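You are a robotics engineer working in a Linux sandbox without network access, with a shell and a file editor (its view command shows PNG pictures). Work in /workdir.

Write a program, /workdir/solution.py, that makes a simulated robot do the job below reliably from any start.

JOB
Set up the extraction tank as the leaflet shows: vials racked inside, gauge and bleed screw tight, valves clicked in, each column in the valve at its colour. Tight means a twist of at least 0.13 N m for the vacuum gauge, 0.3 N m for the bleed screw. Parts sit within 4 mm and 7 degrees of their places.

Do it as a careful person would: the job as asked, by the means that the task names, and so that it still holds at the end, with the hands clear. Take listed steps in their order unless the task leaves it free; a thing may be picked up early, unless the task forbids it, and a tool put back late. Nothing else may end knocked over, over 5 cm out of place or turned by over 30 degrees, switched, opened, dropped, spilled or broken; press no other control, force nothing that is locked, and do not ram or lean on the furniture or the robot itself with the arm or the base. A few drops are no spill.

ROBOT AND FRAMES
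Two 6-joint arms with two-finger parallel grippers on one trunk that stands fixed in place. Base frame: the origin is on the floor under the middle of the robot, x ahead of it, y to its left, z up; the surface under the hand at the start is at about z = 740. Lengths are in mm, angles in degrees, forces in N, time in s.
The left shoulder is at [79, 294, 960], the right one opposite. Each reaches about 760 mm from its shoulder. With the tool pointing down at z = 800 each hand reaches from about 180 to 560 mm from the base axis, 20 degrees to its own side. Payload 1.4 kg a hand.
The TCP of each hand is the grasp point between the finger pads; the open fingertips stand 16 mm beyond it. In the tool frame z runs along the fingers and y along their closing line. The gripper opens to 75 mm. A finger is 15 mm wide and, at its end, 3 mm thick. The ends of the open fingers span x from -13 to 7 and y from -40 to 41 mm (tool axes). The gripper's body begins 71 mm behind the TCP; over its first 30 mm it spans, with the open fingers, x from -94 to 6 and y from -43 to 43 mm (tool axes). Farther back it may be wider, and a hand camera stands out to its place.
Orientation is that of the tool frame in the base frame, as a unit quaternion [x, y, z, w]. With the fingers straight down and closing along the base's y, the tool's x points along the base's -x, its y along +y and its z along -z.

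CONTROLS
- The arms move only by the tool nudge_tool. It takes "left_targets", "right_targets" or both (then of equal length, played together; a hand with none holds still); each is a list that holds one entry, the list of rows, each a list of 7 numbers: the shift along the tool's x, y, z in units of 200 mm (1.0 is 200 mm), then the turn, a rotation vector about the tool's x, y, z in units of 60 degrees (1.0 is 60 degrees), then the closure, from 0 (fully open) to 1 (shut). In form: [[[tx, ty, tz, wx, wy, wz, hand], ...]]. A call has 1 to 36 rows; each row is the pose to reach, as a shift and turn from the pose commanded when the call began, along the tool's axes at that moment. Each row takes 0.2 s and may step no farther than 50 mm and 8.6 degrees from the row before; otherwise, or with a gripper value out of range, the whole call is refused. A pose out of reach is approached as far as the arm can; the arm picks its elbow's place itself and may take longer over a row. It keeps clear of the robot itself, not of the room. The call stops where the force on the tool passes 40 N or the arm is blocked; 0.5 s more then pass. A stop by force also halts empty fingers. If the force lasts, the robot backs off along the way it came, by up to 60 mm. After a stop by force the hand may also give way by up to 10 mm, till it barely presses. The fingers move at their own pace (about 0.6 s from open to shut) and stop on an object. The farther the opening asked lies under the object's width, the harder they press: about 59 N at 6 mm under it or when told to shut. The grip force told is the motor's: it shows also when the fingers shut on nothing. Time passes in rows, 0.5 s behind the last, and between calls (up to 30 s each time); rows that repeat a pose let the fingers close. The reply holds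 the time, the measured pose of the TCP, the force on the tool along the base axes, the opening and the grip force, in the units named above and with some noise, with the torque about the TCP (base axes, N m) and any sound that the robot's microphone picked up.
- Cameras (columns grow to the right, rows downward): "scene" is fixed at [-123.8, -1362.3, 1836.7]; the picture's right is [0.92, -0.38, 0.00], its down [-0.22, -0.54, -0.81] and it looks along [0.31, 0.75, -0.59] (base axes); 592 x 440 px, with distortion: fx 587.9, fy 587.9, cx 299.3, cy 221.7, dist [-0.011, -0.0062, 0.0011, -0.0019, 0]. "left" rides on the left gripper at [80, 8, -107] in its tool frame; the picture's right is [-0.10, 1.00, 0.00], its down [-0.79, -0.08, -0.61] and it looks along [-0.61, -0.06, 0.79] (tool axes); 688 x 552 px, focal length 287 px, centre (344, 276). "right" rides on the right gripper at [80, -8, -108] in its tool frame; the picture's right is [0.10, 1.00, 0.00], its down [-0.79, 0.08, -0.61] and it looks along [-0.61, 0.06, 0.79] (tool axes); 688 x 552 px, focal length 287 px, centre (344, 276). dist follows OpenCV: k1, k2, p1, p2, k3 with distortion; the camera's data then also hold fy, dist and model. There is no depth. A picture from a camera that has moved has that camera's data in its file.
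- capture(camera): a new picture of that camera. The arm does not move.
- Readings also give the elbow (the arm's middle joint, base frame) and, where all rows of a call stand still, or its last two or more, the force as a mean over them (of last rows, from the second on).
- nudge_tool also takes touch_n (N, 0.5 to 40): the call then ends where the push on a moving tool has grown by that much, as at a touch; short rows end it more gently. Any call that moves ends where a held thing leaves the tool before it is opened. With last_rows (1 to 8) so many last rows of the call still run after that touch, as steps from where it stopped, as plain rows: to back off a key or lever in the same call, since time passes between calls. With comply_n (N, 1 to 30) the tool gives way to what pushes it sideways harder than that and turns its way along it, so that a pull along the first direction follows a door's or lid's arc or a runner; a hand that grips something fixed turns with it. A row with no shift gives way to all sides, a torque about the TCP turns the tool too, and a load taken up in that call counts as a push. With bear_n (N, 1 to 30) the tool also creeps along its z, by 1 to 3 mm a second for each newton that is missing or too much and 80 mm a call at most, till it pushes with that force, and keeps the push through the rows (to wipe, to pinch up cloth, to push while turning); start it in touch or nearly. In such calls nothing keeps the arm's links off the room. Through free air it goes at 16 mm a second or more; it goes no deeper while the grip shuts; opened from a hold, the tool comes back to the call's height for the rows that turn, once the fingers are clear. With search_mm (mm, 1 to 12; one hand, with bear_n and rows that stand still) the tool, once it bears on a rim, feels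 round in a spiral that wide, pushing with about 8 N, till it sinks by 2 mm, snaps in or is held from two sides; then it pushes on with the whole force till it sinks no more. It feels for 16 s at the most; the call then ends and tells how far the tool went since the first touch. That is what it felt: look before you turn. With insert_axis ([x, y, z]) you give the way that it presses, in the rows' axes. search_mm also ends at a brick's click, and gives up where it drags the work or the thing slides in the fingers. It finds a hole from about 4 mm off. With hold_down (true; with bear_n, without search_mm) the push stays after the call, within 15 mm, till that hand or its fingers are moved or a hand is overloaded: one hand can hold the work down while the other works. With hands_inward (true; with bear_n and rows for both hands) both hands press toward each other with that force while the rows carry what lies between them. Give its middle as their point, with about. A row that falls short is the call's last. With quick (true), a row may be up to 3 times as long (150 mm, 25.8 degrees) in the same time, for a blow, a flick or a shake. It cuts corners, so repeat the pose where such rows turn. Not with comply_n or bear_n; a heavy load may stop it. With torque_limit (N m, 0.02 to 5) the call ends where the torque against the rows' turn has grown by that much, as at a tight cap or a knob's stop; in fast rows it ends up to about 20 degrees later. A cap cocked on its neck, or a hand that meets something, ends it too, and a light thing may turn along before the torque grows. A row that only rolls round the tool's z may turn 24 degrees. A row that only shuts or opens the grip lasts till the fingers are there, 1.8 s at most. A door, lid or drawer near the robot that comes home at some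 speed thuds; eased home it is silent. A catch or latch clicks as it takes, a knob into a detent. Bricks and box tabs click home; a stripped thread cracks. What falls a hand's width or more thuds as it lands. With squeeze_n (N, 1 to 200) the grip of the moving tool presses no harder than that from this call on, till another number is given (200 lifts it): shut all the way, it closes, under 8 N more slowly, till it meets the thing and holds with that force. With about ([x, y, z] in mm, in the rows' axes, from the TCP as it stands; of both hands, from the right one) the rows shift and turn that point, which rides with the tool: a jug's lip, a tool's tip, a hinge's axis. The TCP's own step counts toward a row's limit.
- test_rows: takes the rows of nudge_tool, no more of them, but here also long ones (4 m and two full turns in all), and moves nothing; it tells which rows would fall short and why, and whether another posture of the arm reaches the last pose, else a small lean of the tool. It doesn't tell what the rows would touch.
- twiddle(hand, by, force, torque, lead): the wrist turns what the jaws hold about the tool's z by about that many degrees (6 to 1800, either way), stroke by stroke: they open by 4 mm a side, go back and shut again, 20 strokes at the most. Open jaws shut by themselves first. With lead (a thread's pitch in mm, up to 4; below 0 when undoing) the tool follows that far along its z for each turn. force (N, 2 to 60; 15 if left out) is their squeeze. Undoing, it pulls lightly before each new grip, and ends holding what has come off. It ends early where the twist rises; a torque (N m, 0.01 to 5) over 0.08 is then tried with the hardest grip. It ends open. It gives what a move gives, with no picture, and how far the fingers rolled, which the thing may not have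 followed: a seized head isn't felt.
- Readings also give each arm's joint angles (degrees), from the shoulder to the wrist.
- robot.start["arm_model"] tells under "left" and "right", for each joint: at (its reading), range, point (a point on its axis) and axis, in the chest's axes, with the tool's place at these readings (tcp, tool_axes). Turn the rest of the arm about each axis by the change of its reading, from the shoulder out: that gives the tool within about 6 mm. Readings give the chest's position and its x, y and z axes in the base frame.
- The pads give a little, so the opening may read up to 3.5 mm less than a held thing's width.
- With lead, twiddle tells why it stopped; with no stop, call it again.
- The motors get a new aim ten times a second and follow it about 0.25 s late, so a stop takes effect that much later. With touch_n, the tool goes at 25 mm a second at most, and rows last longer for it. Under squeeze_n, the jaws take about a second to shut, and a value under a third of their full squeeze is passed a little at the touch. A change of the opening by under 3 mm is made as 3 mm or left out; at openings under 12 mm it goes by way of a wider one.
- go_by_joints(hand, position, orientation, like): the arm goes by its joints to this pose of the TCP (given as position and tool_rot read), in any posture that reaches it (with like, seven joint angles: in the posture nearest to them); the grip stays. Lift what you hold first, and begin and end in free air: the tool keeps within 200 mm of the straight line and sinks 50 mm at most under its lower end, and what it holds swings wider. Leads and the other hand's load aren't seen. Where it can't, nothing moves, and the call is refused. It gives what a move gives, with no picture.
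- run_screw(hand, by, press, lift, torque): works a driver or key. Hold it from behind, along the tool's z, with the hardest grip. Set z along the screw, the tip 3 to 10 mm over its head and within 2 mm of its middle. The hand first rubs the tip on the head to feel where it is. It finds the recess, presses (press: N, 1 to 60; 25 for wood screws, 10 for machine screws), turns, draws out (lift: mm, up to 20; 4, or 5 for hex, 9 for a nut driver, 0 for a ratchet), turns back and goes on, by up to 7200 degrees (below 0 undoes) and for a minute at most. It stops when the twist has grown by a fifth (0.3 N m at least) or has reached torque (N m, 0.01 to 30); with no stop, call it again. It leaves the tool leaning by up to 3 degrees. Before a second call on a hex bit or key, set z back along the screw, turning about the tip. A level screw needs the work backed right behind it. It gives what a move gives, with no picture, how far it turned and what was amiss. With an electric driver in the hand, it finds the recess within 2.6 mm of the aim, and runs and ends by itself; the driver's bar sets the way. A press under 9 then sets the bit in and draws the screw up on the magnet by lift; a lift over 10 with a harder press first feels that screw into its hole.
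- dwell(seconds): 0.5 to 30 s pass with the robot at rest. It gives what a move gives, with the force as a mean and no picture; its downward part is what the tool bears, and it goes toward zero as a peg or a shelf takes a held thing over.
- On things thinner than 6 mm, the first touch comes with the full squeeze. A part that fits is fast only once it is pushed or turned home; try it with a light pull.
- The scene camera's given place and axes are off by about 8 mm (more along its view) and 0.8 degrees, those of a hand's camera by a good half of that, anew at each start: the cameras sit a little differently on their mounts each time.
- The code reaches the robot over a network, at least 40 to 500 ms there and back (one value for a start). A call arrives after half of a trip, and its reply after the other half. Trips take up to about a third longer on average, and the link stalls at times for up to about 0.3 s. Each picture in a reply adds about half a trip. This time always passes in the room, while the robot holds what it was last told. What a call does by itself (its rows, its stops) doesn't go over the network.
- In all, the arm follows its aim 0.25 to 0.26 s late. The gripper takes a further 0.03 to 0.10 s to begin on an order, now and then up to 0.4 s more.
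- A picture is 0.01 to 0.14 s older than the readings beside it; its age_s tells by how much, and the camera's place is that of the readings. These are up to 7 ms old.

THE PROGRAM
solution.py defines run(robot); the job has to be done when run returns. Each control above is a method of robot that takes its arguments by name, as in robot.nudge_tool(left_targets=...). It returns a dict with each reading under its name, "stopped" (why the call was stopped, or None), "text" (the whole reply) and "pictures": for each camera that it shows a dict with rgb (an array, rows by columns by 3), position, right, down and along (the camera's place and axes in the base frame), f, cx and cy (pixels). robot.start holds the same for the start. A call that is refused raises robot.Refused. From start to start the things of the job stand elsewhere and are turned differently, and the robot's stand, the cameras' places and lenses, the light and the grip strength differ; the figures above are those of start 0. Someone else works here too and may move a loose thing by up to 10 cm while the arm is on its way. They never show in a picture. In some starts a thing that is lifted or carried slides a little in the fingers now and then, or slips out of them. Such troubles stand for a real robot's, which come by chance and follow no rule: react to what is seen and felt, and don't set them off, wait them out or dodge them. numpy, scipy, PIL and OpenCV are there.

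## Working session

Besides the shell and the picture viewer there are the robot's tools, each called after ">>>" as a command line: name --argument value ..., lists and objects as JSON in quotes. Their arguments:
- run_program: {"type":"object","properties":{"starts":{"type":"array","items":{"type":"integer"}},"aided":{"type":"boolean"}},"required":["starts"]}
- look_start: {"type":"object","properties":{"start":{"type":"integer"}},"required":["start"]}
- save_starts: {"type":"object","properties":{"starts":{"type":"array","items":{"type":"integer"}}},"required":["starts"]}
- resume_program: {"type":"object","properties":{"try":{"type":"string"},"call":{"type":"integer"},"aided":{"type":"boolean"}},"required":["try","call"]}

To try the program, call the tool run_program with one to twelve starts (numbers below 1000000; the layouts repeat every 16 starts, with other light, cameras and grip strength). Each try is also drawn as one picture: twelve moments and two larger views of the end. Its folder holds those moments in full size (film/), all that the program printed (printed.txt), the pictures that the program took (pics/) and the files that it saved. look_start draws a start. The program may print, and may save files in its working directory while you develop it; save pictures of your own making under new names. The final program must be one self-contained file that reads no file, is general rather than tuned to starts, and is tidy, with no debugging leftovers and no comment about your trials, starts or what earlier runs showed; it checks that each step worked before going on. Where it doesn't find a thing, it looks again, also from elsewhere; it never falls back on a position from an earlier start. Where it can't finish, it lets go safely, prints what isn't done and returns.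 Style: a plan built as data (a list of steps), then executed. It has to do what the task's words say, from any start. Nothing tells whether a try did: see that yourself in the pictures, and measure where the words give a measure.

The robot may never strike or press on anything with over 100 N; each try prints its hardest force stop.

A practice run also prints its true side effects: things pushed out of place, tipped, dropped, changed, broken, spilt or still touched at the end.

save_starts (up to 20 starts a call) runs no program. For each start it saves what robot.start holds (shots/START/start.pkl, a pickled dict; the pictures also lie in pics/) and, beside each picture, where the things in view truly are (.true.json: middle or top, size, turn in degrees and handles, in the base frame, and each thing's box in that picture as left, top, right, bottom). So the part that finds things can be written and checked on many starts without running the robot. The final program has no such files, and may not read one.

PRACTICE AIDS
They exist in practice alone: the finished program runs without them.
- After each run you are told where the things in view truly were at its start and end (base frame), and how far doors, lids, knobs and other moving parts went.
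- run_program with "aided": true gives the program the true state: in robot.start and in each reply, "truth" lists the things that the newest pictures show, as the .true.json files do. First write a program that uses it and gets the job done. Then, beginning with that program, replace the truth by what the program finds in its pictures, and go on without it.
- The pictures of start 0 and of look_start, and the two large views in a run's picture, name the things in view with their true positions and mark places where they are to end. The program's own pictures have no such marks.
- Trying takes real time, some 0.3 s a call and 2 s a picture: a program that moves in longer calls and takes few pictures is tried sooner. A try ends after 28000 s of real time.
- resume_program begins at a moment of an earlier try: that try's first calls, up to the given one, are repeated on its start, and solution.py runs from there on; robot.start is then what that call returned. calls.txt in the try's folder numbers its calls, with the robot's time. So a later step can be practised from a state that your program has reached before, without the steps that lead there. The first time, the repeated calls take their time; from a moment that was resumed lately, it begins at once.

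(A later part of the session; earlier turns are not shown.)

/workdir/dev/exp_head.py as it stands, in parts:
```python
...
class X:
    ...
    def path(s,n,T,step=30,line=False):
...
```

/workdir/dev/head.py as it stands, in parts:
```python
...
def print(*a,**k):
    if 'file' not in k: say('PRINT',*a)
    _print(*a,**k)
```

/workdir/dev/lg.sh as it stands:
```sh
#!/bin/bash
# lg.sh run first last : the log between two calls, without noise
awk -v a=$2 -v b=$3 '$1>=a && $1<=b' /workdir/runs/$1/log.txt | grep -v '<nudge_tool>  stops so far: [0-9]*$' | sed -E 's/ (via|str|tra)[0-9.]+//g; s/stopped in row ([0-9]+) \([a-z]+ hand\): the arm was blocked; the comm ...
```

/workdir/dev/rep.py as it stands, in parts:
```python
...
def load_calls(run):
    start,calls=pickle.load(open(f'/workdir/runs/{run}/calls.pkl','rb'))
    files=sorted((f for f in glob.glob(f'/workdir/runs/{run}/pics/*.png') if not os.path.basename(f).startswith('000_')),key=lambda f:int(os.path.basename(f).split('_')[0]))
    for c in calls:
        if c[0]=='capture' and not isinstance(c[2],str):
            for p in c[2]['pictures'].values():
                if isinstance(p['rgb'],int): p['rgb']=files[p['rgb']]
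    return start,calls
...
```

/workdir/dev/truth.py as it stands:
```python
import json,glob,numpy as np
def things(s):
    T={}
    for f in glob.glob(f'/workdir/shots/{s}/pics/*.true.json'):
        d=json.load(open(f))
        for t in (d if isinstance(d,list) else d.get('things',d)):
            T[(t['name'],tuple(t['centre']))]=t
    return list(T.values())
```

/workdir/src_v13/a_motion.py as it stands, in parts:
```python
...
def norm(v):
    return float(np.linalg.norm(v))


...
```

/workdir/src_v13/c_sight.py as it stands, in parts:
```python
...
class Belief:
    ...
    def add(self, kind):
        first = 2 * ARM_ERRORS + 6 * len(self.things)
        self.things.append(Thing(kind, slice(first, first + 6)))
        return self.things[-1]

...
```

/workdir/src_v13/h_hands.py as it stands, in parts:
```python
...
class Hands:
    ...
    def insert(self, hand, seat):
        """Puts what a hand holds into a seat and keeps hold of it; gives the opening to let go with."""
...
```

```bash
cd /workdir && export OPENBLAS_NUM_THREADS=1; dev/lg.sh 013_start21 0 200 170 | head -50; echo; dev/lg.sh 013_start31 0 100 170 | head -40; grep -h 'bench at' runs/013_start{16,17,20,22,24}/log.txt
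```

```text
0 STEP finding the parts
26 lost []
26 STEP drawing the tank within reach
30 <nudge_tool> right hand out of reach, approached as far as the arm can: row 6 (row 6: the arm would meet the robot's body; short by 5.0 mm and 0.0 degrees)
31 bench at 276 True
31 plan rack [359.5 -191. 774.3] axis [0. 0. 1.] right a0 w28 [0. 0. 48.] cost 0.6 0.0s
33 look r val0.44
35 straddle (359 -191 794 y-266 p-0) err [-0.9 -0.6 -0.2] open 42
36 grasp 27.6/28.0 50N
38 look r rac0.83 val0.47 shift [0.4 -0.3 0.2] 0.5deg
39 carry (292 -192 818 y-270 p1) open 27.6 [0.4 0.9 23.6] lean 0.5
41 lower [-1.5 0.3 4.7] -> [-1.6 0.2 0.2] F [-0.8 1.2 2.9]
44 <nudge_tool> heard: thud, thud, thud
45 look r rac0.05 val0.49 val0.56
45 relocate rack
51 not shown rack [0.07, 0.04, 0.09]
51 not shown rack [0.07, 0.04, 0.09]
51 COMB rack
88 REFUSED nudge_tool row 8 steps farther than a row can; nothing moved
88 PRINT Trouble with drawing the tank within reach: row 8 steps farther than a row can; nothing moved.
88 relocate rack
89 REFUSED nudge_tool row 8 steps farther than a row can; nothing moved
89 PRINT Trouble with drawing the tank within reach: row 8 steps farther than a row can; nothing moved.
89 relocate rack
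90 REFUSED nudge_tool row 8 steps farther than a row can; nothing moved
90 PRINT Trouble with drawing the tank within reach: row 8 steps farther than a row can; nothing moved.
90 PRINT FAILED drawing the tank within reach
91 REFUSED nudge_tool row 8 steps farther than a row can; nothing moved
91 PRINT Trouble with clear: row 8 steps farther than a row can; nothing moved.
92 REFUSED nudge_tool row 8 steps farther than a row can; nothing moved
92 PRINT Trouble with clear: row 8 steps farther than a row can; nothing moved.
93 REFUSED nudge_tool row 8 steps farther than a row can; nothing moved
93 PRINT Trouble with clear: row 8 steps farther than a row can; nothing moved.

0 STEP finding the parts
56 lost []
56 STEP drawing the tank within reach
60 <nudge_tool> right hand out of reach, approached as far as the arm can: row 5 (row 5: the arm would meet the robot's body; short by 6.0 mm and 1.0 degrees)
61 bench at 276 True
61 plan rack [360.2 -69.1 774.3] axis [-0. 0. 1.] right a0 w28 [0. 0. 48.] cost 0.4 0.0s
63 look r val0.47
65 straddle (360 -70 794 y90 p-0) err [-1.5 0.7 -0.2] open 42
66 grasp 27.6/28.0 57N
68 look r rac0.89 shift [0.7 0.1 -0.2] 0.4deg
69 carry (292 -67 818 y90 p1) open 27.6 [0.6 1.7 24.2] lean 0.5
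71 lower [-1.5 0.2 4.9] -> [-2. -0.6 -0. ] F [1. 0.3 1.9]
74 <nudge_tool> heard: thud
75 look r rac0.05
75 relocate rack
81 not shown rack [0.09, 0.17, 0.07]
81 not shown rack [0.09, 0.17, 0.07]
81 COMB rack
98 not shown rack [0.07, 0.05, 0.0]
98 PHANTOM rack [178.8 -280.8 774.6]
  31   100   bench at 276 False
  35   108   bench at 292 True
```

View /workdir/runs/013_start21/film.png

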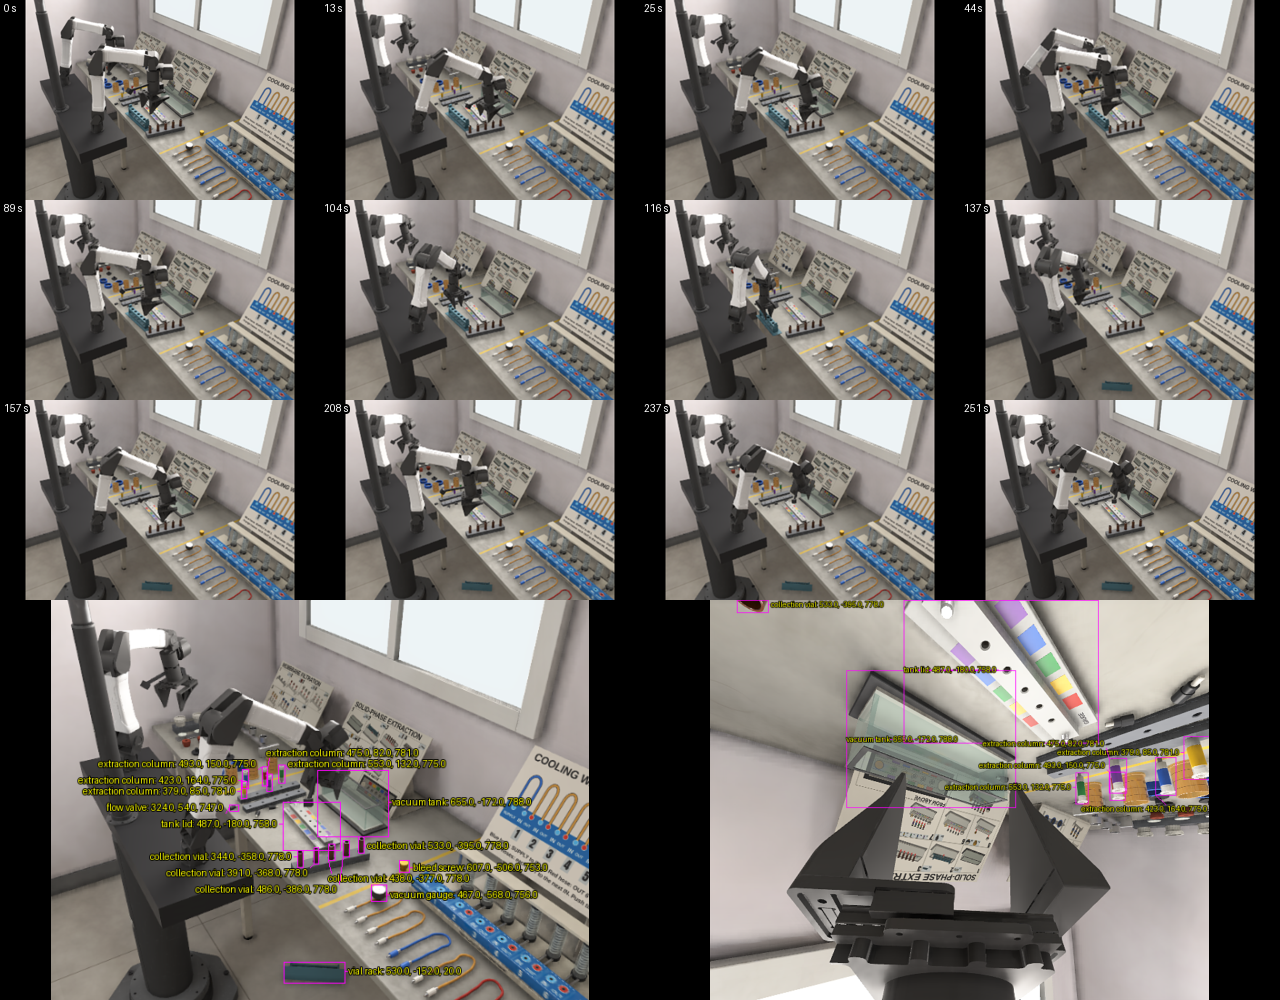

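```bash
cd /workdir && export OPENBLAS_NUM_THREADS=1; python - <<'E'
import sys; sys.path.insert(0,'/workdir/dev')
from rep import *
for run in ('013_start21','013_start18'):
    st,calls=load_calls(run); seen=set()
    for k,c in enumerate(calls):
        if isinstance(c[2],str) and c[2] not in seen:
            seen.add(c[2]); r=np.array([v for n,v in c[1].items() if 'targets' in n][0][0]); r=np.vstack([np.zeros(7),r])
            print(run,k,c[2]); print(' mm',np.linalg.norm(np.diff(r[:,:3],axis=0),axis=1)[:12]*200); print(' dw',np.linalg.norm(np.diff(r[:,3:6],axis=0),axis=1)[:12]*60)
            Rs=Rotation.from_rotvec(np.radians(r[:,3:6]*60)); print(' true',np.degrees((Rs[:-1].inv()*Rs[1:]).magnitude())[:12], 'tot',np.linalg.norm(r[:12,3:6],axis=1)*60)
E
grep -n STEP runs/013_start18/log.txt | tail -4; dev/lg.sh 013_start18 590 760 170 | grep -v '^[0-9]* look [lr] *$' | head -150
```

```text
013_start21 87 row 8 steps farther than a row can; nothing moved
 mm [35.76 38.11 40.47 42.82 45.16 47.48 49.76 52.   54.19 56.31 58.37 60.35]
 dw [3.01 3.01 3.01 3.02 3.05 3.09 3.13 3.19 3.25 3.33 3.41 3.49]
 true [3.01 3.01 3.01 3.02 3.05 3.08 3.13 3.18 3.25 3.32 3.4  3.48] tot [ 0.    3.01  6.01  9.   11.98 14.96 17.93 20.91 23.9  26.89 29.89 32.91]
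013_start18 689 row 1 steps farther than a row can; nothing moved
 mm [30.36 29.45 28.46 27.36 26.16 24.85 23.43 21.96 34.9  17.92 23.78 14.26]
 dw [8.78 8.41 8.07 7.76 7.5  7.3  7.17 7.11 6.92 5.5  7.37 4.45]
 true [8.78 8.41 8.07 7.76 7.49 7.28 7.12 7.03 6.78 5.47 7.32 4.43] tot [ 0.    8.78 17.16 25.12 32.67 39.82 46.57 52.96 59.02 54.11 49.19 42.77]
013_start18 783 row 7 steps farther than a row can; nothing moved
 mm [39.36 41.23 43.12 45.01 46.9  48.78 50.63 52.45 54.23 55.97 57.65 59.28]
 dw [2.27 2.32 2.38 2.46 2.54 2.62 2.71 2.81 2.91 3.02 3.13 3.24]
 true [2.27 2.32 2.38 2.46 2.54 2.62 2.71 2.81 2.91 3.02 3.12 3.23] tot [ 0.    2.27  4.58  6.95  9.37 11.85 14.39 16.99 19.64 22.34 25.1  27.91]
122: 255   593 STEP the vacuum gauge screwed tight
161: 357   845 STEP the bleed screw screwed tight
201: 489  1196 STEP valve 1 clicked in
224: 521  1262 STEP valve 2 clicked in
590 look l val0.60 shift [0.3 -0. -0.4] 0.2deg
590 side look [1.5 1. 22.4] -> [1.5 1. 22.4] lean 2.8
596 lower [0.6 1. 14.9] -> [0.9 3.5 12.1] F [-13.7 0. 32.4]
597 push 5 [0.2 3.2 11. ] F [-11.9 0.1 33.2] lean 1.7
598 NOT ENTERED [0.9 3.2 13.9] lean 2.6 
600 look l val0.55 shift [0.2 0. -0.1] 0.1deg
603 lower [-0.8 1.9 15.1] -> [-0.3 2.9 12. ] F [-12.3 0.7 31.8]
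604 push 5 [-0.3 3.4 10.9] F [-11.6 1.5 31.7] lean 1.0
605 NOT ENTERED [1. 2.2 13.1] lean 1.3 
607 look l val0.76 shift [1.9 -0.1 2.3] 3.1deg
607 PRINT Trying again, since the valve doesn't go into the lid.
610 look l val0.73 shift [-11.7 0.1 -0.3] 17.1deg
611 <nudge_tool> BLOCKED r18 heard: snap | BLOCKED r18
612 carry (252 30 791 y-99 p-29) open 12.8 [-20.6 -14.3 25.9] lean 4.9
614 lower [-7.7 8.4 22.7] -> [-8. 8.5 20.5] F [-4.7 -4.5 22. ]
618 look l rac0.57 val0.44
618 relocate valve
624 RELOCATED valve [265.1 53.7 756.1] -> [264.9 52.7 761. ] axis [0.1 0.3 1. ] None
624 plan valve [264.9 52.7 761. ] axis [0.1 0.3 1. ] right a15 w14 [0. 0. 25.5] cost 0.8 0.2s
627 look r lid0.16 gau0.10 val0.00 val0.52
642 PRINT Trying again, since the fingers don't get round the valve.
642 plan valve [264.8 52.7 761. ] axis [0.1 0.3 1. ] right a15 w14 [0.8 0. 30.4] cost 1.1 0.2s
644 look r lid0.15 gau0.11 val0.00 val0.55
650 straddle (266 57 781 y72 p-3) err [0.5 0.5 0.4] open 28
651 grasp 13.1/14.4 56N
653 look r lid0.19 gau0.05 val0.29 val0.32 shift [0. 0. 0.] 0.0deg
655 look r lid0.07 rac0.39 gau0.08 val0.10 val0.34 shift [0. 0. 0.] 0.0deg
655 relocate lid
661 not shown lid [0.05, 0.04, 0.06]
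661 not shown tank [0.39, 0.39]
661 not shown tank [0.39, 0.39]
661 relocate tank
667 not shown tank [0.35, 0.49]
667 not shown tank [0.35, 0.49]
667 COMB tank
690 REFUSED nudge_tool row 1 steps farther than a row can; nothing moved
690 PRINT Trouble with valve 2 clicked in: row 1 steps farther than a row can; nothing moved.
693 look r val0.74 shift [-5.2 0.2 -11.3] 4.1deg
694 carry (363 -383 818 y-0 p-7) open 13.1 [6.9 -11. 53. ] lean 3.1
696 <nudge_tool> stopped in row 4 (right hand): the force on the tool passed its limit at 42 N (the readings are from after the stop); the commanded pose is now the measu
696 lower [3.6 -9.5 46.1] -> [1.3 -13.1 55.6] F [-1.1 0.7 1.3]
700 look r val0.17
700 relocate valve
702 <nudge_tool> heard: pop
707 not shown valve [0.21, 0.12, 0.07]
707 not shown valve [0.21, 0.12, 0.07]
713 found valve [415.7 -382.4 756.4]
713 RELOCATED valve [358. -385.1 756.1] -> [415.7 -382.4 756.4] axis [-0. -0. 1.] None
713 relocate tank
719 COMB tank
730 not shown tank []
730 PHANTOM tank [294.4 -652.7 786.4]
```

```bash
cd /workdir && export OPENBLAS_NUM_THREADS=1; dev/lg.sh 013_start18 489 590 170 | grep -v '^[0-9]* look [lr] *$' | head -150; python dev/show.py 013_start18 560,566,590,600n,607n,610n,618n,620n,627n 0.7
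```

```text
489 stays screw [403.1 -127.1 869.6] -> [403.1 -127.5 869. ] axis [-0. -0. 1.] lid
489 tightened screw [0.7 -0.2 -0.4] lean 2.1
489 STEP valve 1 clicked in
489 plan valve [252. 171.3 760.4] axis [0. -0. 1.] left a0 w14 [0. 0. 25.5] cost 0.7 0.6s
492 look l val0.57
494 straddle (251 172 776 y-60 p0) err [-0.8 -0.3 -0. ] open 28
495 <nudge_tool> stopped in row 1 (left hand): the force on the tool passed its limit at 40 N (the readings are from after the stop); the commanded pose is now the measur
495 grasp 13.7/14.4 57N
497 look l val0.81 val0.58 shift [-1.2 -0. -1.4] 2.3deg
499 look l val0.81 shift [0.1 -0.1 0.5] 0.6deg
499 carry (399 54 899 y-120 p-3) open 13.7 [-1.7 2.3 21.6] lean 1.3
501 look r rac0.48 val0.90 shift [-0.3 -0. 0.4] 0.1deg
502 side look [-1.7 2.3 21.6] -> [-2.7 2.8 20.2] lean 1.6
507 lower [-1. 0.5 12.7] -> [1.2 0.5 8.3] F [0.8 -1.5 4.9]
508 push 5 [0.6 0.2 7.9] F [0.5 -1. 5.9] lean 0.5
510 push 12 [-0.4 -0.1 5. ] F [-0.2 0. 10.2] lean 0.4
512 look l val0.80 shift [1. -0. 0.2] 2.4deg
513 push 18 [-2.6 -0.7 1.9] F [0.6 -0.2 15.7] lean 2.9
514 push 24 [-3.9 0. -1.8] F [-0.3 -0.4 22.1] lean 3.0
515 push 30 [-5.6 0.5 -8. ] F [0.4 -0.6 27. ] lean 3.5
516 <nudge_tool> heard: snap
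516 push 34 [-5.8 0.4 -13.2] F [0.4 -1.4 31.4] lean 3.8
517 entered [0.1 0.2 -1.4] lean 4.4 fast
521 put valve [0.5 0.6 1.8] lean 2.5
521 STEP valve 2 clicked in
521 plan valve [195.9 197.6 746.1] axis [-1. -0.2 0. ] left a-105 w14 [3.8 0. 22.4] cost 24.0 STOP [272.7 31. 747.2] None 7.5s
523 look l rac0.56 val0.47
525 straddle (188 203 756 y13 p-15) err [-1. 1.1 -0.1] open 22
526 grasp 13.1/14.4 56N
528 look l rac0.53 val0.72 shift [0. -0.1 -0.2] 0.1deg
529 carry (270 52 783 y-89 p-15) open 13.0 [-2.1 -1. 25.4] lean 0.6
531 lower [0.2 -0.5 6.6] -> [0.5 -0.8 -0.6] F [-0.2 -1.3 1.8]
535 look l rac0.40
535 put valve [0.9 -1.2 -0.8] lean 1.7
535 plan valve [273.7 45.8 745.9] axis [0. 1. -0.] left a-45 w14 [4.6 0. 27.3] cost 9.2 1.1s
537 look l rac0.41
539 straddle (273 62 755 y-90 p45) err [0.8 0.6 0.6] open 28
540 grasp 12.8/14.4 56N
542 look l rac0.47 val0.82 shift [3.3 -0.3 2. ] 6.2deg
544 look l val0.80 shift [6.1 0.3 -10. ] 1.4deg
544 carry (393 12 906 y-150 p-39) open 12.8 [-1. -2.4 38.2] lean 0.7
544 side look [-1. -2.4 38.2] -> [-1. -2.4 38.2] lean 0.7
550 lower [2.4 -1.4 19.9] -> [4.9 0. 18.2] F [-8.4 -0.6 14.7]
551 push 5 [4. -0. 17.6] F [-6.9 0.2 15.4] lean 3.9
552 NOT ENTERED [4.3 0.4 19.7] lean 5.1 
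554 look l val0.72 shift [1.3 0.1 -2.3] 0.3deg
560 lower [1.3 -0.6 18.7] -> [2.5 0.6 17.1] F [-10.9 -1.7 22.3]
561 push 5 [1.8 0.4 16.6] F [-8.7 -2. 22.1] lean 2.4
562 NOT ENTERED [2.4 0.9 17.8] lean 2.8 
564 look l val0.68 shift [0.6 0.1 -1.2] 0.5deg
564 side look [2.2 1.6 22.9] -> [2.2 1.6 22.9] lean 1.9
570 lower [1.5 0. 18.5] -> [2.6 1.1 16.6] F [-11.7 -0.6 26. ]
571 push 5 [0.9 1.8 15.1] F [-9. -1.5 26.1] lean 3.3
572 NOT ENTERED [2.1 1.1 17.7] lean 4.5 
574 look l val0.51 shift [0. -0. -0.] 0.0deg
580 lower [1.2 -0.2 17.5] -> [0.5 1.1 12.5] F [-10. 0.8 28.1]
581 push 5 [-0.6 0.7 10.4] F [-7.7 0.7 29.3] lean 2.8
582 NOT ENTERED [0.7 -0.5 15.5] lean 4.7 
584 look l val0.59 shift [0.6 -0. -0.8] 0.3deg
586 lower [0.9 0.3 18.4] -> [0.7 3.9 11.8] F [-11.4 -0.7 29.3]
587 push 5 [-0.1 3.4 10.9] F [-9.1 -2.1 31. ] lean 2.1
588 NOT ENTERED [1.3 2.8 15.5] lean 3.3 
590 look l val0.60 shift [0.3 -0. -0.4] 0.2deg
590 side look [1.5 1. 22.4] -> [1.5 1. 22.4] lean 2.8
```

View /workdir/v/a.png

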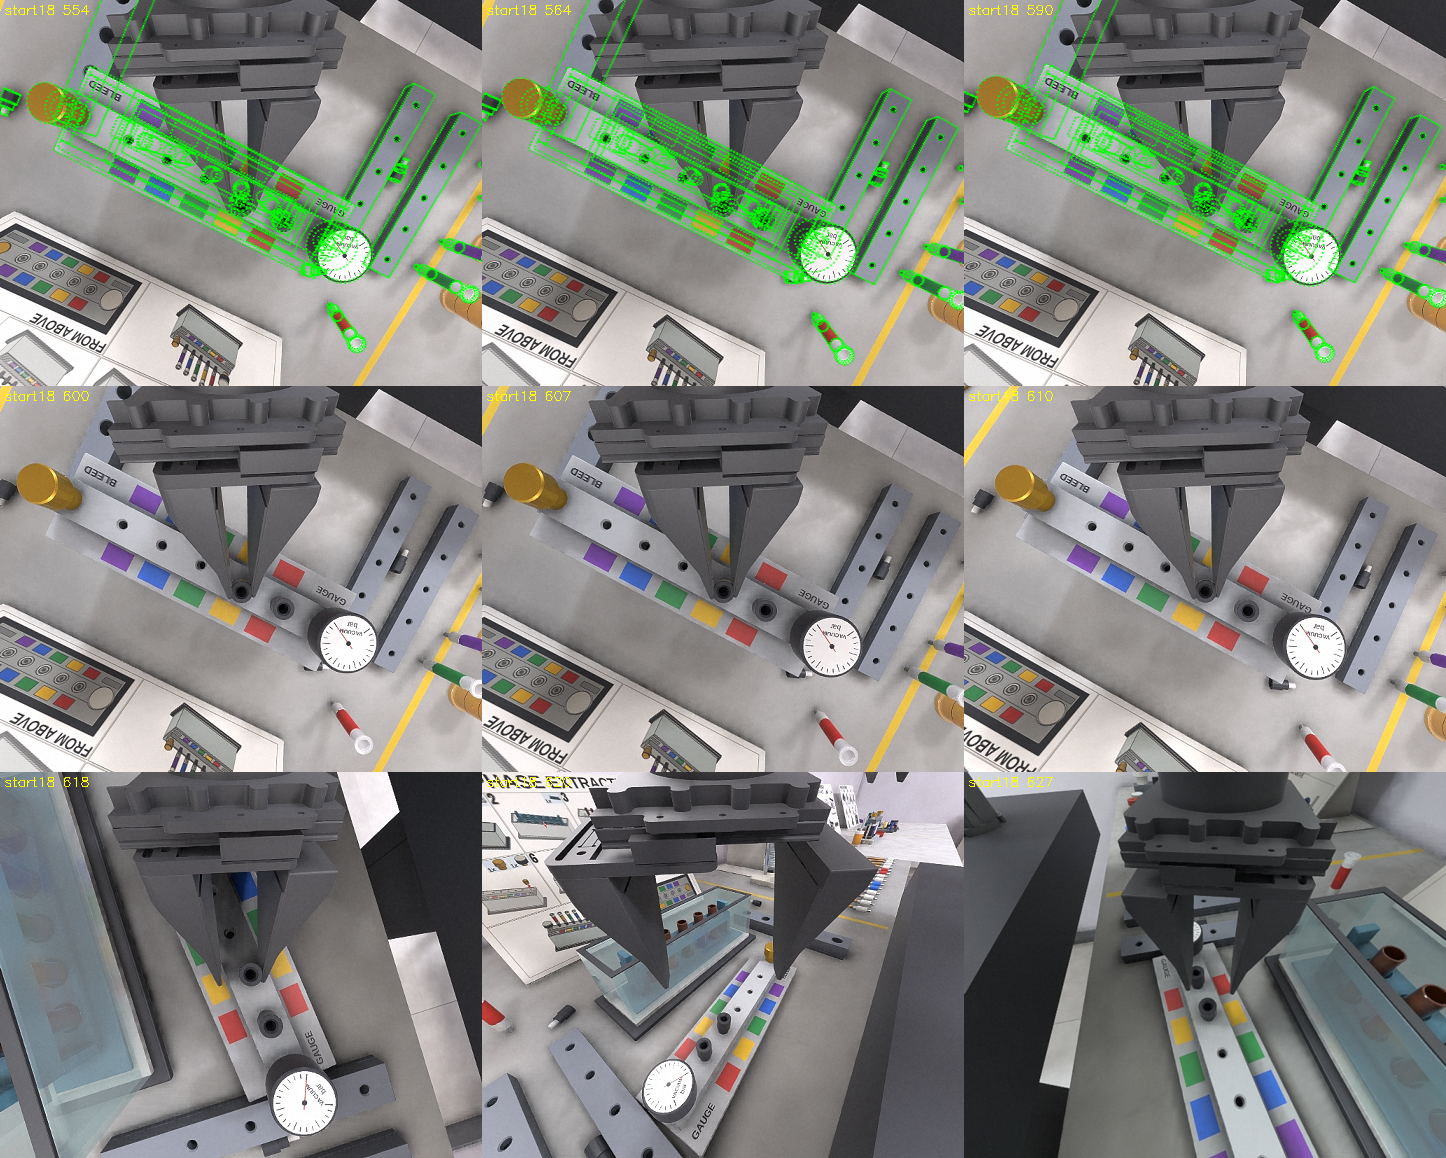

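```bash
cd /workdir && export OPENBLAS_NUM_THREADS=1; a=$(grep 'STEP valve 1' runs/013_start17/log.txt | awk '{print $1}'); dev/lg.sh 013_start17 $a 900 150 | grep -v '^[0-9]* look [lr]\( [a-z]*0\.[0-9]*\)* *$' | sed -E 's/stopped in row ([0-9]+) \(([a-z]+) hand\): the force on the tool passed its limit at ([0-9]+) N.*/FORCESTOP \3/' | head -230
```

```text
520 stays screw [404.4 -363.8 872.3] -> [404.6 -364. 868.7] axis [-0. 0. 1.] lid
520 tightened screw [0.5 -0.5 -1.1] lean 2.5
520 STEP valve 1 clicked in
520 plan valve [593.8 -23.8 760.3] axis [-0. -0. 1.] right a45 w14 [0. 0. 25.5] cost 3.7 0.5s
524 straddle (588 -25 774 y15 p45) err [0.9 0.3 0.5] open 28
525 grasp 13.7/14.4 59N
527 look r val0.91 shift [0.5 -0. -1.5] 3.0deg
529 look r rac0.49 val0.83 val0.57 shift [0.4 -0. -0.5] 0.3deg
529 carry (399 -187 898 y45 p48) open 13.7 [-0. -0.5 23.7] lean 0.2
531 look l rac0.53 val0.88 shift [-1. 0. 1.3] 1.4deg
532 side look [-0. -0.5 23.7] -> [0.4 0.3 22.7] lean 1.2
536 lower [-0.4 0.7 12.7] -> [2.9 1.3 10.2] F [-2.9 -2.8 5.9]
537 push 5 [2.3 0.7 9.4] F [-0.3 -0.3 5.6] lean 1.1
539 push 12 [0.3 -1.1 3.9] F [-0.8 0.4 13.3] lean 0.9
541 look r rac0.47 val0.86 val0.54 shift [0.7 0. -0.1] 3.1deg
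541 entered [0.8 0.5 5.1] lean 2.0 
545 put valve [1.2 1.1 5.4] lean 2.4
545 upright valve right a15 [0. 0. 25.5]
549 straddle (403 -187 883 y75 p15) err [-0.7 -1.1 -0.4] open 28
550 grasp 13.1/14.4 59N
551 push 12 [0.2 -0.6 4.9] F [0. -0.8 12.7] lean 0.2
552 push 18 [-0. -1.5 3.7] F [0. -0.8 18.8] lean 0.4
553 <nudge_tool> heard: snap
553 push 24 [-0.8 -2.4 -2.1] F [-0.7 -0.7 23.4] lean 0.6
558 STEP valve 2 clicked in
558 plan valve [340.7 -4.3 745.1] axis [1. 0.1 -0. ] left a105 w14 [-4.9 0. 26.3] cost 13.0 STOP [297.6 -146.4 747.2] None 8.6s
564 straddle (348 -3 756 y9 p14) err [0. -0.3 -0.1] open 28
565 grasp 13.0/14.4 59N
567 look l red0.42 val0.96 shift [1. 0.2 -0.9] 0.7deg
568 carry (299 -177 783 y-90 p16) open 12.8 [1.9 -6.3 25.8] lean 1.1
570 lower [-1.4 3.6 4.5] -> [-1.1 3.6 0.1] F [0.4 -0.9 4.3]
574 put valve [-0.2 4. 1.3] lean 2.0
574 plan valve [297.3 -158.4 747.9] axis [-0. -1. -0.] right a55 w14 [-2.5 0. 29.7] cost 6.4 1.0s
584 <nudge_tool> the right forearm leant on something, up to 25 N
585 <nudge_tool> the right forearm leant on something, up to 20 N
586 <nudge_tool> the right forearm leant on something, up to 28 N
587 <nudge_tool> the right forearm leant on something, up to 39 N | hardest press of base, trunk or arm so far: 39 N
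588 <nudge_tool> stopped in row 3 (right hand): the arm was blocked (forearm on something outside); the commanded pose is now the measured one the rig
589 <nudge_tool> hardest press of base, trunk or arm so far: 39 N
590 <nudge_tool> stopped in row 4 (right hand): the arm was blocked (forearm on something outside); the commanded pose is now the measured one the rig
591 <nudge_tool> the right forearm leant on something, up to 4 N | hardest press of base, trunk or arm so far: 39 N
592 <nudge_tool> BLOCKED r3 the right forearm leant on something, up to 48 N | hardest press of base, trunk or arm so far: 39 N | BLOCKED r3
593 <nudge_tool> hardest press of base, trunk or arm so far: 39 N
593 PRINT Trying again, since the fingers don't get round the valve.
593 plan valve [297. -159.9 746.6] axis [-0. -1. -0.] right a55 w14 [-2.5 0. 29.7] cost 9.6 1.3s
594 <nudge_tool> hardest press of base, trunk or arm so far: 39 N
596 <nudge_tool> hardest press of base, trunk or arm so far: 39 N
597 <nudge_tool> stopped in row 3 (right hand): the arm was blocked (forearm on something outside); the commanded pose is now the measured one the rig
598 <nudge_tool> the right forearm leant on something, up to 5 N | hardest press of base, trunk or arm so far: 39 N
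599 <nudge_tool> stopped in row 3 (right hand): the arm was blocked (forearm on something outside); the commanded pose is now the measured one the rig
600 <nudge_tool> the right forearm leant on something, up to 4 N | hardest press of base, trunk or arm so far: 39 N
601 <nudge_tool> the right forearm leant on something, up to 24 N | hardest press of base, trunk or arm so far: 39 N
602 <nudge_tool> the right forearm leant on something, up to 26 N | hardest press of base, trunk or arm so far: 39 N
603 <nudge_tool> the right forearm leant on something, up to 29 N | hardest press of base, trunk or arm so far: 39 N
604 <nudge_tool> the right forearm leant on something, up to 37 N | hardest press of base, trunk or arm so far: 39 N
605 <nudge_tool> the right forearm leant on something, up to 22 N | hardest press of base, trunk or arm so far: 39 N
606 <nudge_tool> the right forearm leant on something, up to 33 N | hardest press of base, trunk or arm so far: 39 N
606 PRINT Trying again, since the fingers don't get round the valve.
606 plan valve [297. -160.1 746.3] axis [-0. -1. -0.] right a65 w14 [-3.2 0. 29.2] cost 10.0 1.3s
607 <nudge_tool> hardest press of base, trunk or arm so far: 39 N
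609 <nudge_tool> hardest press of base, trunk or arm so far: 39 N
610 <nudge_tool> hardest press of base, trunk or arm so far: 39 N
610 straddle (296 -175 756 y-90 p-25) err [0.5 1.1 0.4] open 28
611 <nudge_tool> hardest press of base, trunk or arm so far: 39 N
611 grasp 13.0/14.4 59N
612 <nudge_tool> hardest press of base, trunk or arm so far: 39 N
613 look r rac0.44 val0.98 shift [-0.1 -0.1 0.6] 1.7deg
614 <nudge_tool> hardest press of base, trunk or arm so far: 39 N
615 <nudge_tool> hardest press of base, trunk or arm so far: 39 N
616 look r rac0.28 val0.96 val0.43 shift [-0.3 0.1 0.3] 0.6deg
616 carry (396 -220 900 y15 p64) open 13.0 [1.9 -0.2 24.6] lean 1.0
617 <nudge_tool> hardest press of base, trunk or arm so far: 39 N
618 look l val0.88 shift [0.2 -0. 0.1] 0.4deg
619 <nudge_tool> hardest press of base, trunk or arm so far: 39 N
619 side look [1.9 -0.2 24.6] -> [1.3 -0.7 23.2] lean 1.3
620 <nudge_tool> hardest press of base, trunk or arm so far: 39 N
621 <nudge_tool> hardest press of base, trunk or arm so far: 39 N
621 lower [-0.5 -0.3 13.6] -> [0.6 0.2 7.9] F [-4.4 -2. 6.6]
622 <nudge_tool> hardest press of base, trunk or arm so far: 39 N
622 push 5 [-0.2 -1. 7. ] F [0.1 -1.1 5.4] lean 0.3
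623 <nudge_tool> hardest press of base, trunk or arm so far: 39 N
624 <nudge_tool> hardest press of base, trunk or arm so far: 39 N
624 push 9 [-0.7 -1.7 5.1] F [-0.1 -0.2 9. ] lean 0.3
625 <nudge_tool> hardest press of base, trunk or arm so far: 39 N
626 look r rac0.37 val0.95 val0.44 shift [-0.3 -0. 0.3] 0.5deg
626 entered [0.9 0.2 6.3] lean 1.5 
627 <nudge_tool> hardest press of base, trunk or arm so far: 39 N
628 <nudge_tool> hardest press of base, trunk or arm so far: 39 N
629 <nudge_tool> hardest press of base, trunk or arm so far: 39 N
630 put valve [0.8 0.4 5.4] lean 5.3
630 upright valve right a15 [0. 0. 25.5]
631 <nudge_tool> hardest press of base, trunk or arm so far: 39 N
633 <nudge_tool> hardest press of base, trunk or arm so far: 39 N
634 <nudge_tool> hardest press of base, trunk or arm so far: 39 N
634 straddle (403 -217 883 y15 p15) err [0.1 0.5 -0.8] open 28
635 <nudge_tool> hardest press of base, trunk or arm so far: 39 N
635 grasp 13.1/14.4 59N
636 <nudge_tool> hardest press of base, trunk or arm so far: 39 N
636 push 12 [1.6 -0.6 4. ] F [-1.1 0. 12.8] lean 0.3
637 <nudge_tool> hardest press of base, trunk or arm so far: 39 N
637 push 18 [1.2 -1.2 2.5] F [-2.5 -0.4 18.5] lean 0.8
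638 <nudge_tool> heard: snap | hardest press of base, trunk or arm so far: 39 N
638 push 24 [0.3 -1.7 -2.3] F [-2.4 -0.4 23.8] lean 1.4
639 <nudge_tool> hardest press of base, trunk or arm so far: 39 N
640 <nudge_tool> hardest press of base, trunk or arm so far: 39 N
641 <nudge_tool> hardest press of base, trunk or arm so far: 39 N
642 <nudge_tool> hardest press of base, trunk or arm so far: 39 N
643 STEP valve 3 clicked in
643 plan valve [365.7 -82.4 745.5] axis [-0.8 -0.6 0.1] left a55 w14 [-2.5 0. 29.7] cost 10.6 1.8s
644 <nudge_tool> hardest press of base, trunk or arm so far: 39 N
645 <nudge_tool> hardest press of base, trunk or arm so far: 39 N
646 <nudge_tool> hardest press of base, trunk or arm so far: 39 N
648 <nudge_tool> hardest press of base, trunk or arm so far: 39 N
649 <nudge_tool> hardest press of base, trunk or arm so far: 39 N
649 straddle (351 -90 755 y-162 p-34) err [-0.2 2.1 0.6] open 22
650 <nudge_tool> hardest press of base, trunk or arm so far: 39 N
650 grasp 13.0/14.4 59N
651 <nudge_tool> hardest press of base, trunk or arm so far: 39 N
652 look l lid0.52 rac0.44 val1.00 val0.48 shift [-2.8 0. -2.3] 0.7deg
653 <nudge_tool> hardest press of base, trunk or arm so far: 39 N
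654 <nudge_tool> hardest press of base, trunk or arm so far: 39 N
655 look l rac0.33 val1.00 shift [-0.7 -0. 0.6] 0.8deg
655 carry (400 -244 896 y-30 p56) open 13.0 [5.7 2.3 21.2] lean 1.0
655 side look [5.7 2.3 21.2] -> [5.7 2.3 21.2] lean 1.0
656 <nudge_tool> hardest press of base, trunk or arm so far: 39 N
657 <nudge_tool> hardest press of base, trunk or arm so far: 39 N
658 <nudge_tool> hardest press of base, trunk or arm so far: 39 N
658 lower [-0.2 -0.6 9.8] -> [0.5 -2.4 9.1] F [-1.9 2.5 3.1]
659 <nudge_tool> hardest press of base, trunk or arm so far: 39 N
659 push 5 [-0.6 -1.4 5.5] F [0.7 -0.6 4.1] lean 0.4
660 <nudge_tool> hardest press of base, trunk or arm so far: 39 N
661 <nudge_tool> hardest press of base, trunk or arm so far: 39 N
661 push 11 [-2.7 0.2 -1.2] F [0.7 -1.3 9.6] lean 0.8
662 <nudge_tool> hardest press of base, trunk or arm so far: 39 N
663 look l rac0.33 val1.00 shift [-0.4 -0. 0.4] 0.4deg
663 entered [1.6 -1. 5.4] lean 1.7 
664 <nudge_tool> hardest press of base, trunk or arm so far: 39 N
665 <nudge_tool> hardest press of base, trunk or arm so far: 39 N
666 <nudge_tool> hardest press of base, trunk or arm so far: 39 N
667 put valve [0.6 -0.4 5.4] lean 0.9
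667 upright valve right a15 [0. 0. 25.5]
668 <nudge_tool> hardest press of base, trunk or arm so far: 39 N
669 <nudge_tool> hardest press of base, trunk or arm so far: 39 N
670 <nudge_tool> hardest press of base, trunk or arm so far: 39 N
672 <nudge_tool> hardest press of base, trunk or arm so far: 39 N
673 <nudge_tool> hardest press of base, trunk or arm so far: 39 N
673 straddle (401 -252 883 y0 p15) err [1. 0.4 -0.5] open 28
674 <nudge_tool> hardest press of base, trunk or arm so far: 39 N
674 grasp 13.7/14.4 59N
675 <nudge_tool> hardest press of base, trunk or arm so far: 39 N
675 push 12 [-0.9 -1. 3.6] F [-1.3 0.1 13.3] lean 0.3
676 <nudge_tool> heard: snap | hardest press of base, trunk or arm so far: 39 N
676 push 18 [-1.1 -1.4 -1.3] F [1.4 0.1 18. ] lean 0.6
677 <nudge_tool> hardest press of base, trunk or arm so far: 39 N
678 <nudge_tool> hardest press of base, trunk or arm so far: 39 N
679 <nudge_tool> hardest press of base, trunk or arm so far: 39 N
680 <nudge_tool> hardest press of base, trunk or arm so far: 39 N
681 STEP valve 4 clicked in
681 plan valve [299.9 45.6 746.2] axis [0.6 -0.8 0. ] right a65 w14 [-3.2 0. 29.2] cost 10.8 2.1s
682 <nudge_tool> hardest press of base, trunk or arm so far: 39 N
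684 <nudge_tool> hardest press of base, trunk or arm so far: 39 N
685 <nudge_tool> hardest press of base, trunk or arm so far: 39 N
686 <nudge_tool> hardest press of base, trunk or arm so far: 39 N
687 <nudge_tool> hardest press of base, trunk or arm so far: 39 N
687 straddle (308 33 756 y-53 p-23) err [-2.1 -2.1 0.5] open 28
688 <nudge_tool> hardest press of base, trunk or arm so far: 39 N
688 grasp 13.0/14.4 59N
689 <nudge_tool> hardest press of base, trunk or arm so far: 39 N
690 look r val0.51 shift [0. 0. 0.] 0.0deg
691 <nudge_tool> hardest press of base, trunk or arm so far: 39 N
692 <nudge_tool> hardest press of base, trunk or arm so far: 39 N
693 look r tan0.58 rac0.17 val0.54 shift [0. 0. 0.] 0.0deg
693 carry (401 -287 909 y-1 p67) open 13.0 [8. -1.4 32.3] lean 1.8
694 <nudge_tool> hardest press of base, trunk or arm so far: 39 N
695 <nudge_tool> hardest press of base, trunk or arm so far: 39 N
696 look l rac0.56 val0.73 shift [1.1 0.1 1.5] 1.9deg
697 <nudge_tool> hardest press of base, trunk or arm so far: 39 N
697 side look [8. -1.4 32.3] -> [8.6 -0.3 31.1] lean 3.7
698 <nudge_tool> hardest press of base, trunk or arm so far: 39 N
699 <nudge_tool> hardest press of base, trunk or arm so far: 39 N
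700 <nudge_tool> hardest press of base, trunk or arm so far: 39 N
700 lower [0.7 0.6 13.1] -> [0.3 0.8 1.3] F [0.3 0.7 0.6]
701 <nudge_tool> hardest press of base, trunk or arm so far: 39 N
701 push 9 [-1.7 -0.1 -1. ] F [3.4 -0.5 6.5] lean 0.5
702 <nudge_tool> hardest press of base, trunk or arm so far: 39 N
703 look r rac0.31 val0.39 shift [0. -0. -0.1] 0.0deg
703 entered [0.4 0.7 0.2] lean 0.3 
704 <nudge_tool> hardest press of base, trunk or arm so far: 39 N
705 <nudge_tool> hardest press of base, trunk or arm so far: 39 N
706 <nudge_tool> hardest press of base, trunk or arm so far: 39 N
707 put valve [-1.7 1.6 -0.6] lean 6.3
707 upright valve right a15 [0.8 0. 30.4]
708 <nudge_tool> hardest press of base, trunk or arm so far: 39 N
710 <nudge_tool> hardest press of base, trunk or arm so far: 39 N
711 <nudge_tool> hardest press of base, trunk or arm so far: 39 N
711 straddle (403 -284 882 y0 p15) err [0. -0.4 0.1] open 28
712 <nudge_tool> hardest press of base, trunk or arm so far: 39 N
712 grasp 12.8/14.4 59N
713 <nudge_tool> hardest press of base, trunk or arm so far: 39 N
713 push 12 [0.5 0.7 -1.2] F [0.3 -0.8 16.2] lean 0.2
714 <nudge_tool> hardest press of base, trunk or arm so far: 39 N
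714 push 18 [0.1 0.3 -1.6] F [0. -0.8 20.9] lean 0.4
715 <nudge_tool> hardest press of base, trunk or arm so far: 39 N
715 push 24 [-2.7 -0.4 -4.5] F [-1.5 -0.7 26.4] lean 1.2
716 <nudge_tool> hardest press of base, trunk or arm so far: 39 N
716 push 30 [-3.7 -1.2 -7.4] F [-0.2 1. 30.7] lean 1.7
717 <nudge_tool> FORCESTOP 41
717 push 36 [1.1 -0.7 -1.4] F [-0.6 -0.3 0.5] lean 1.6
718 <nudge_tool> hardest press of base, trunk or arm so far: 39 N
719 <nudge_tool> hardest press of base, trunk or arm so far: 39 N
720 <nudge_tool> hardest press of base, trunk or arm so far: 39 N
721 <nudge_tool> hardest press of base, trunk or arm so far: 39 N
722 relocate valve
723 <nudge_tool> hardest press of base, trunk or arm so far: 39 N
725 <nudge_tool> hardest press of base, trunk or arm so far: 39 N
727 <nudge_tool> hardest press of base, trunk or arm so far: 39 N
728 stays valve [404.5 -286.6 862.2] -> [402.8 -284.8 859.5] axis [0.1 0. 1. ] lid
729 <nudge_tool> hardest press of base, trunk or arm so far: 39 N
729 PRINT Trying again, since the valve hasn't clicked in.
729 upright valve right a0 [2. 0. 30.]
730 <nudge_tool> hardest press of base, trunk or arm so far: 39 N
732 <nudge_tool> hardest press of base, trunk or arm so far: 39 N
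733 <nudge_tool> hardest press of base, trunk or arm so far: 39 N
733 straddle (402 -284 880 y-45 p0) err [0.5 0.1 0.3] open 28
734 <nudge_tool> hardest press of base, trunk or arm so far: 39 N
734 grasp 12.8/14.4 59N
735 <nudge_tool> hardest press of base, trunk or arm so far: 39 N
735 push 12 [-2.2 2.4 -3.9] F [-1. -0.2 13. ] lean 0.3
736 <nudge_tool> hardest press of base, trunk or arm so far: 39 N
736 push 18 [-2.2 2.1 -4.3] F [-0.7 -1.1 19.9] lean 0.3
```

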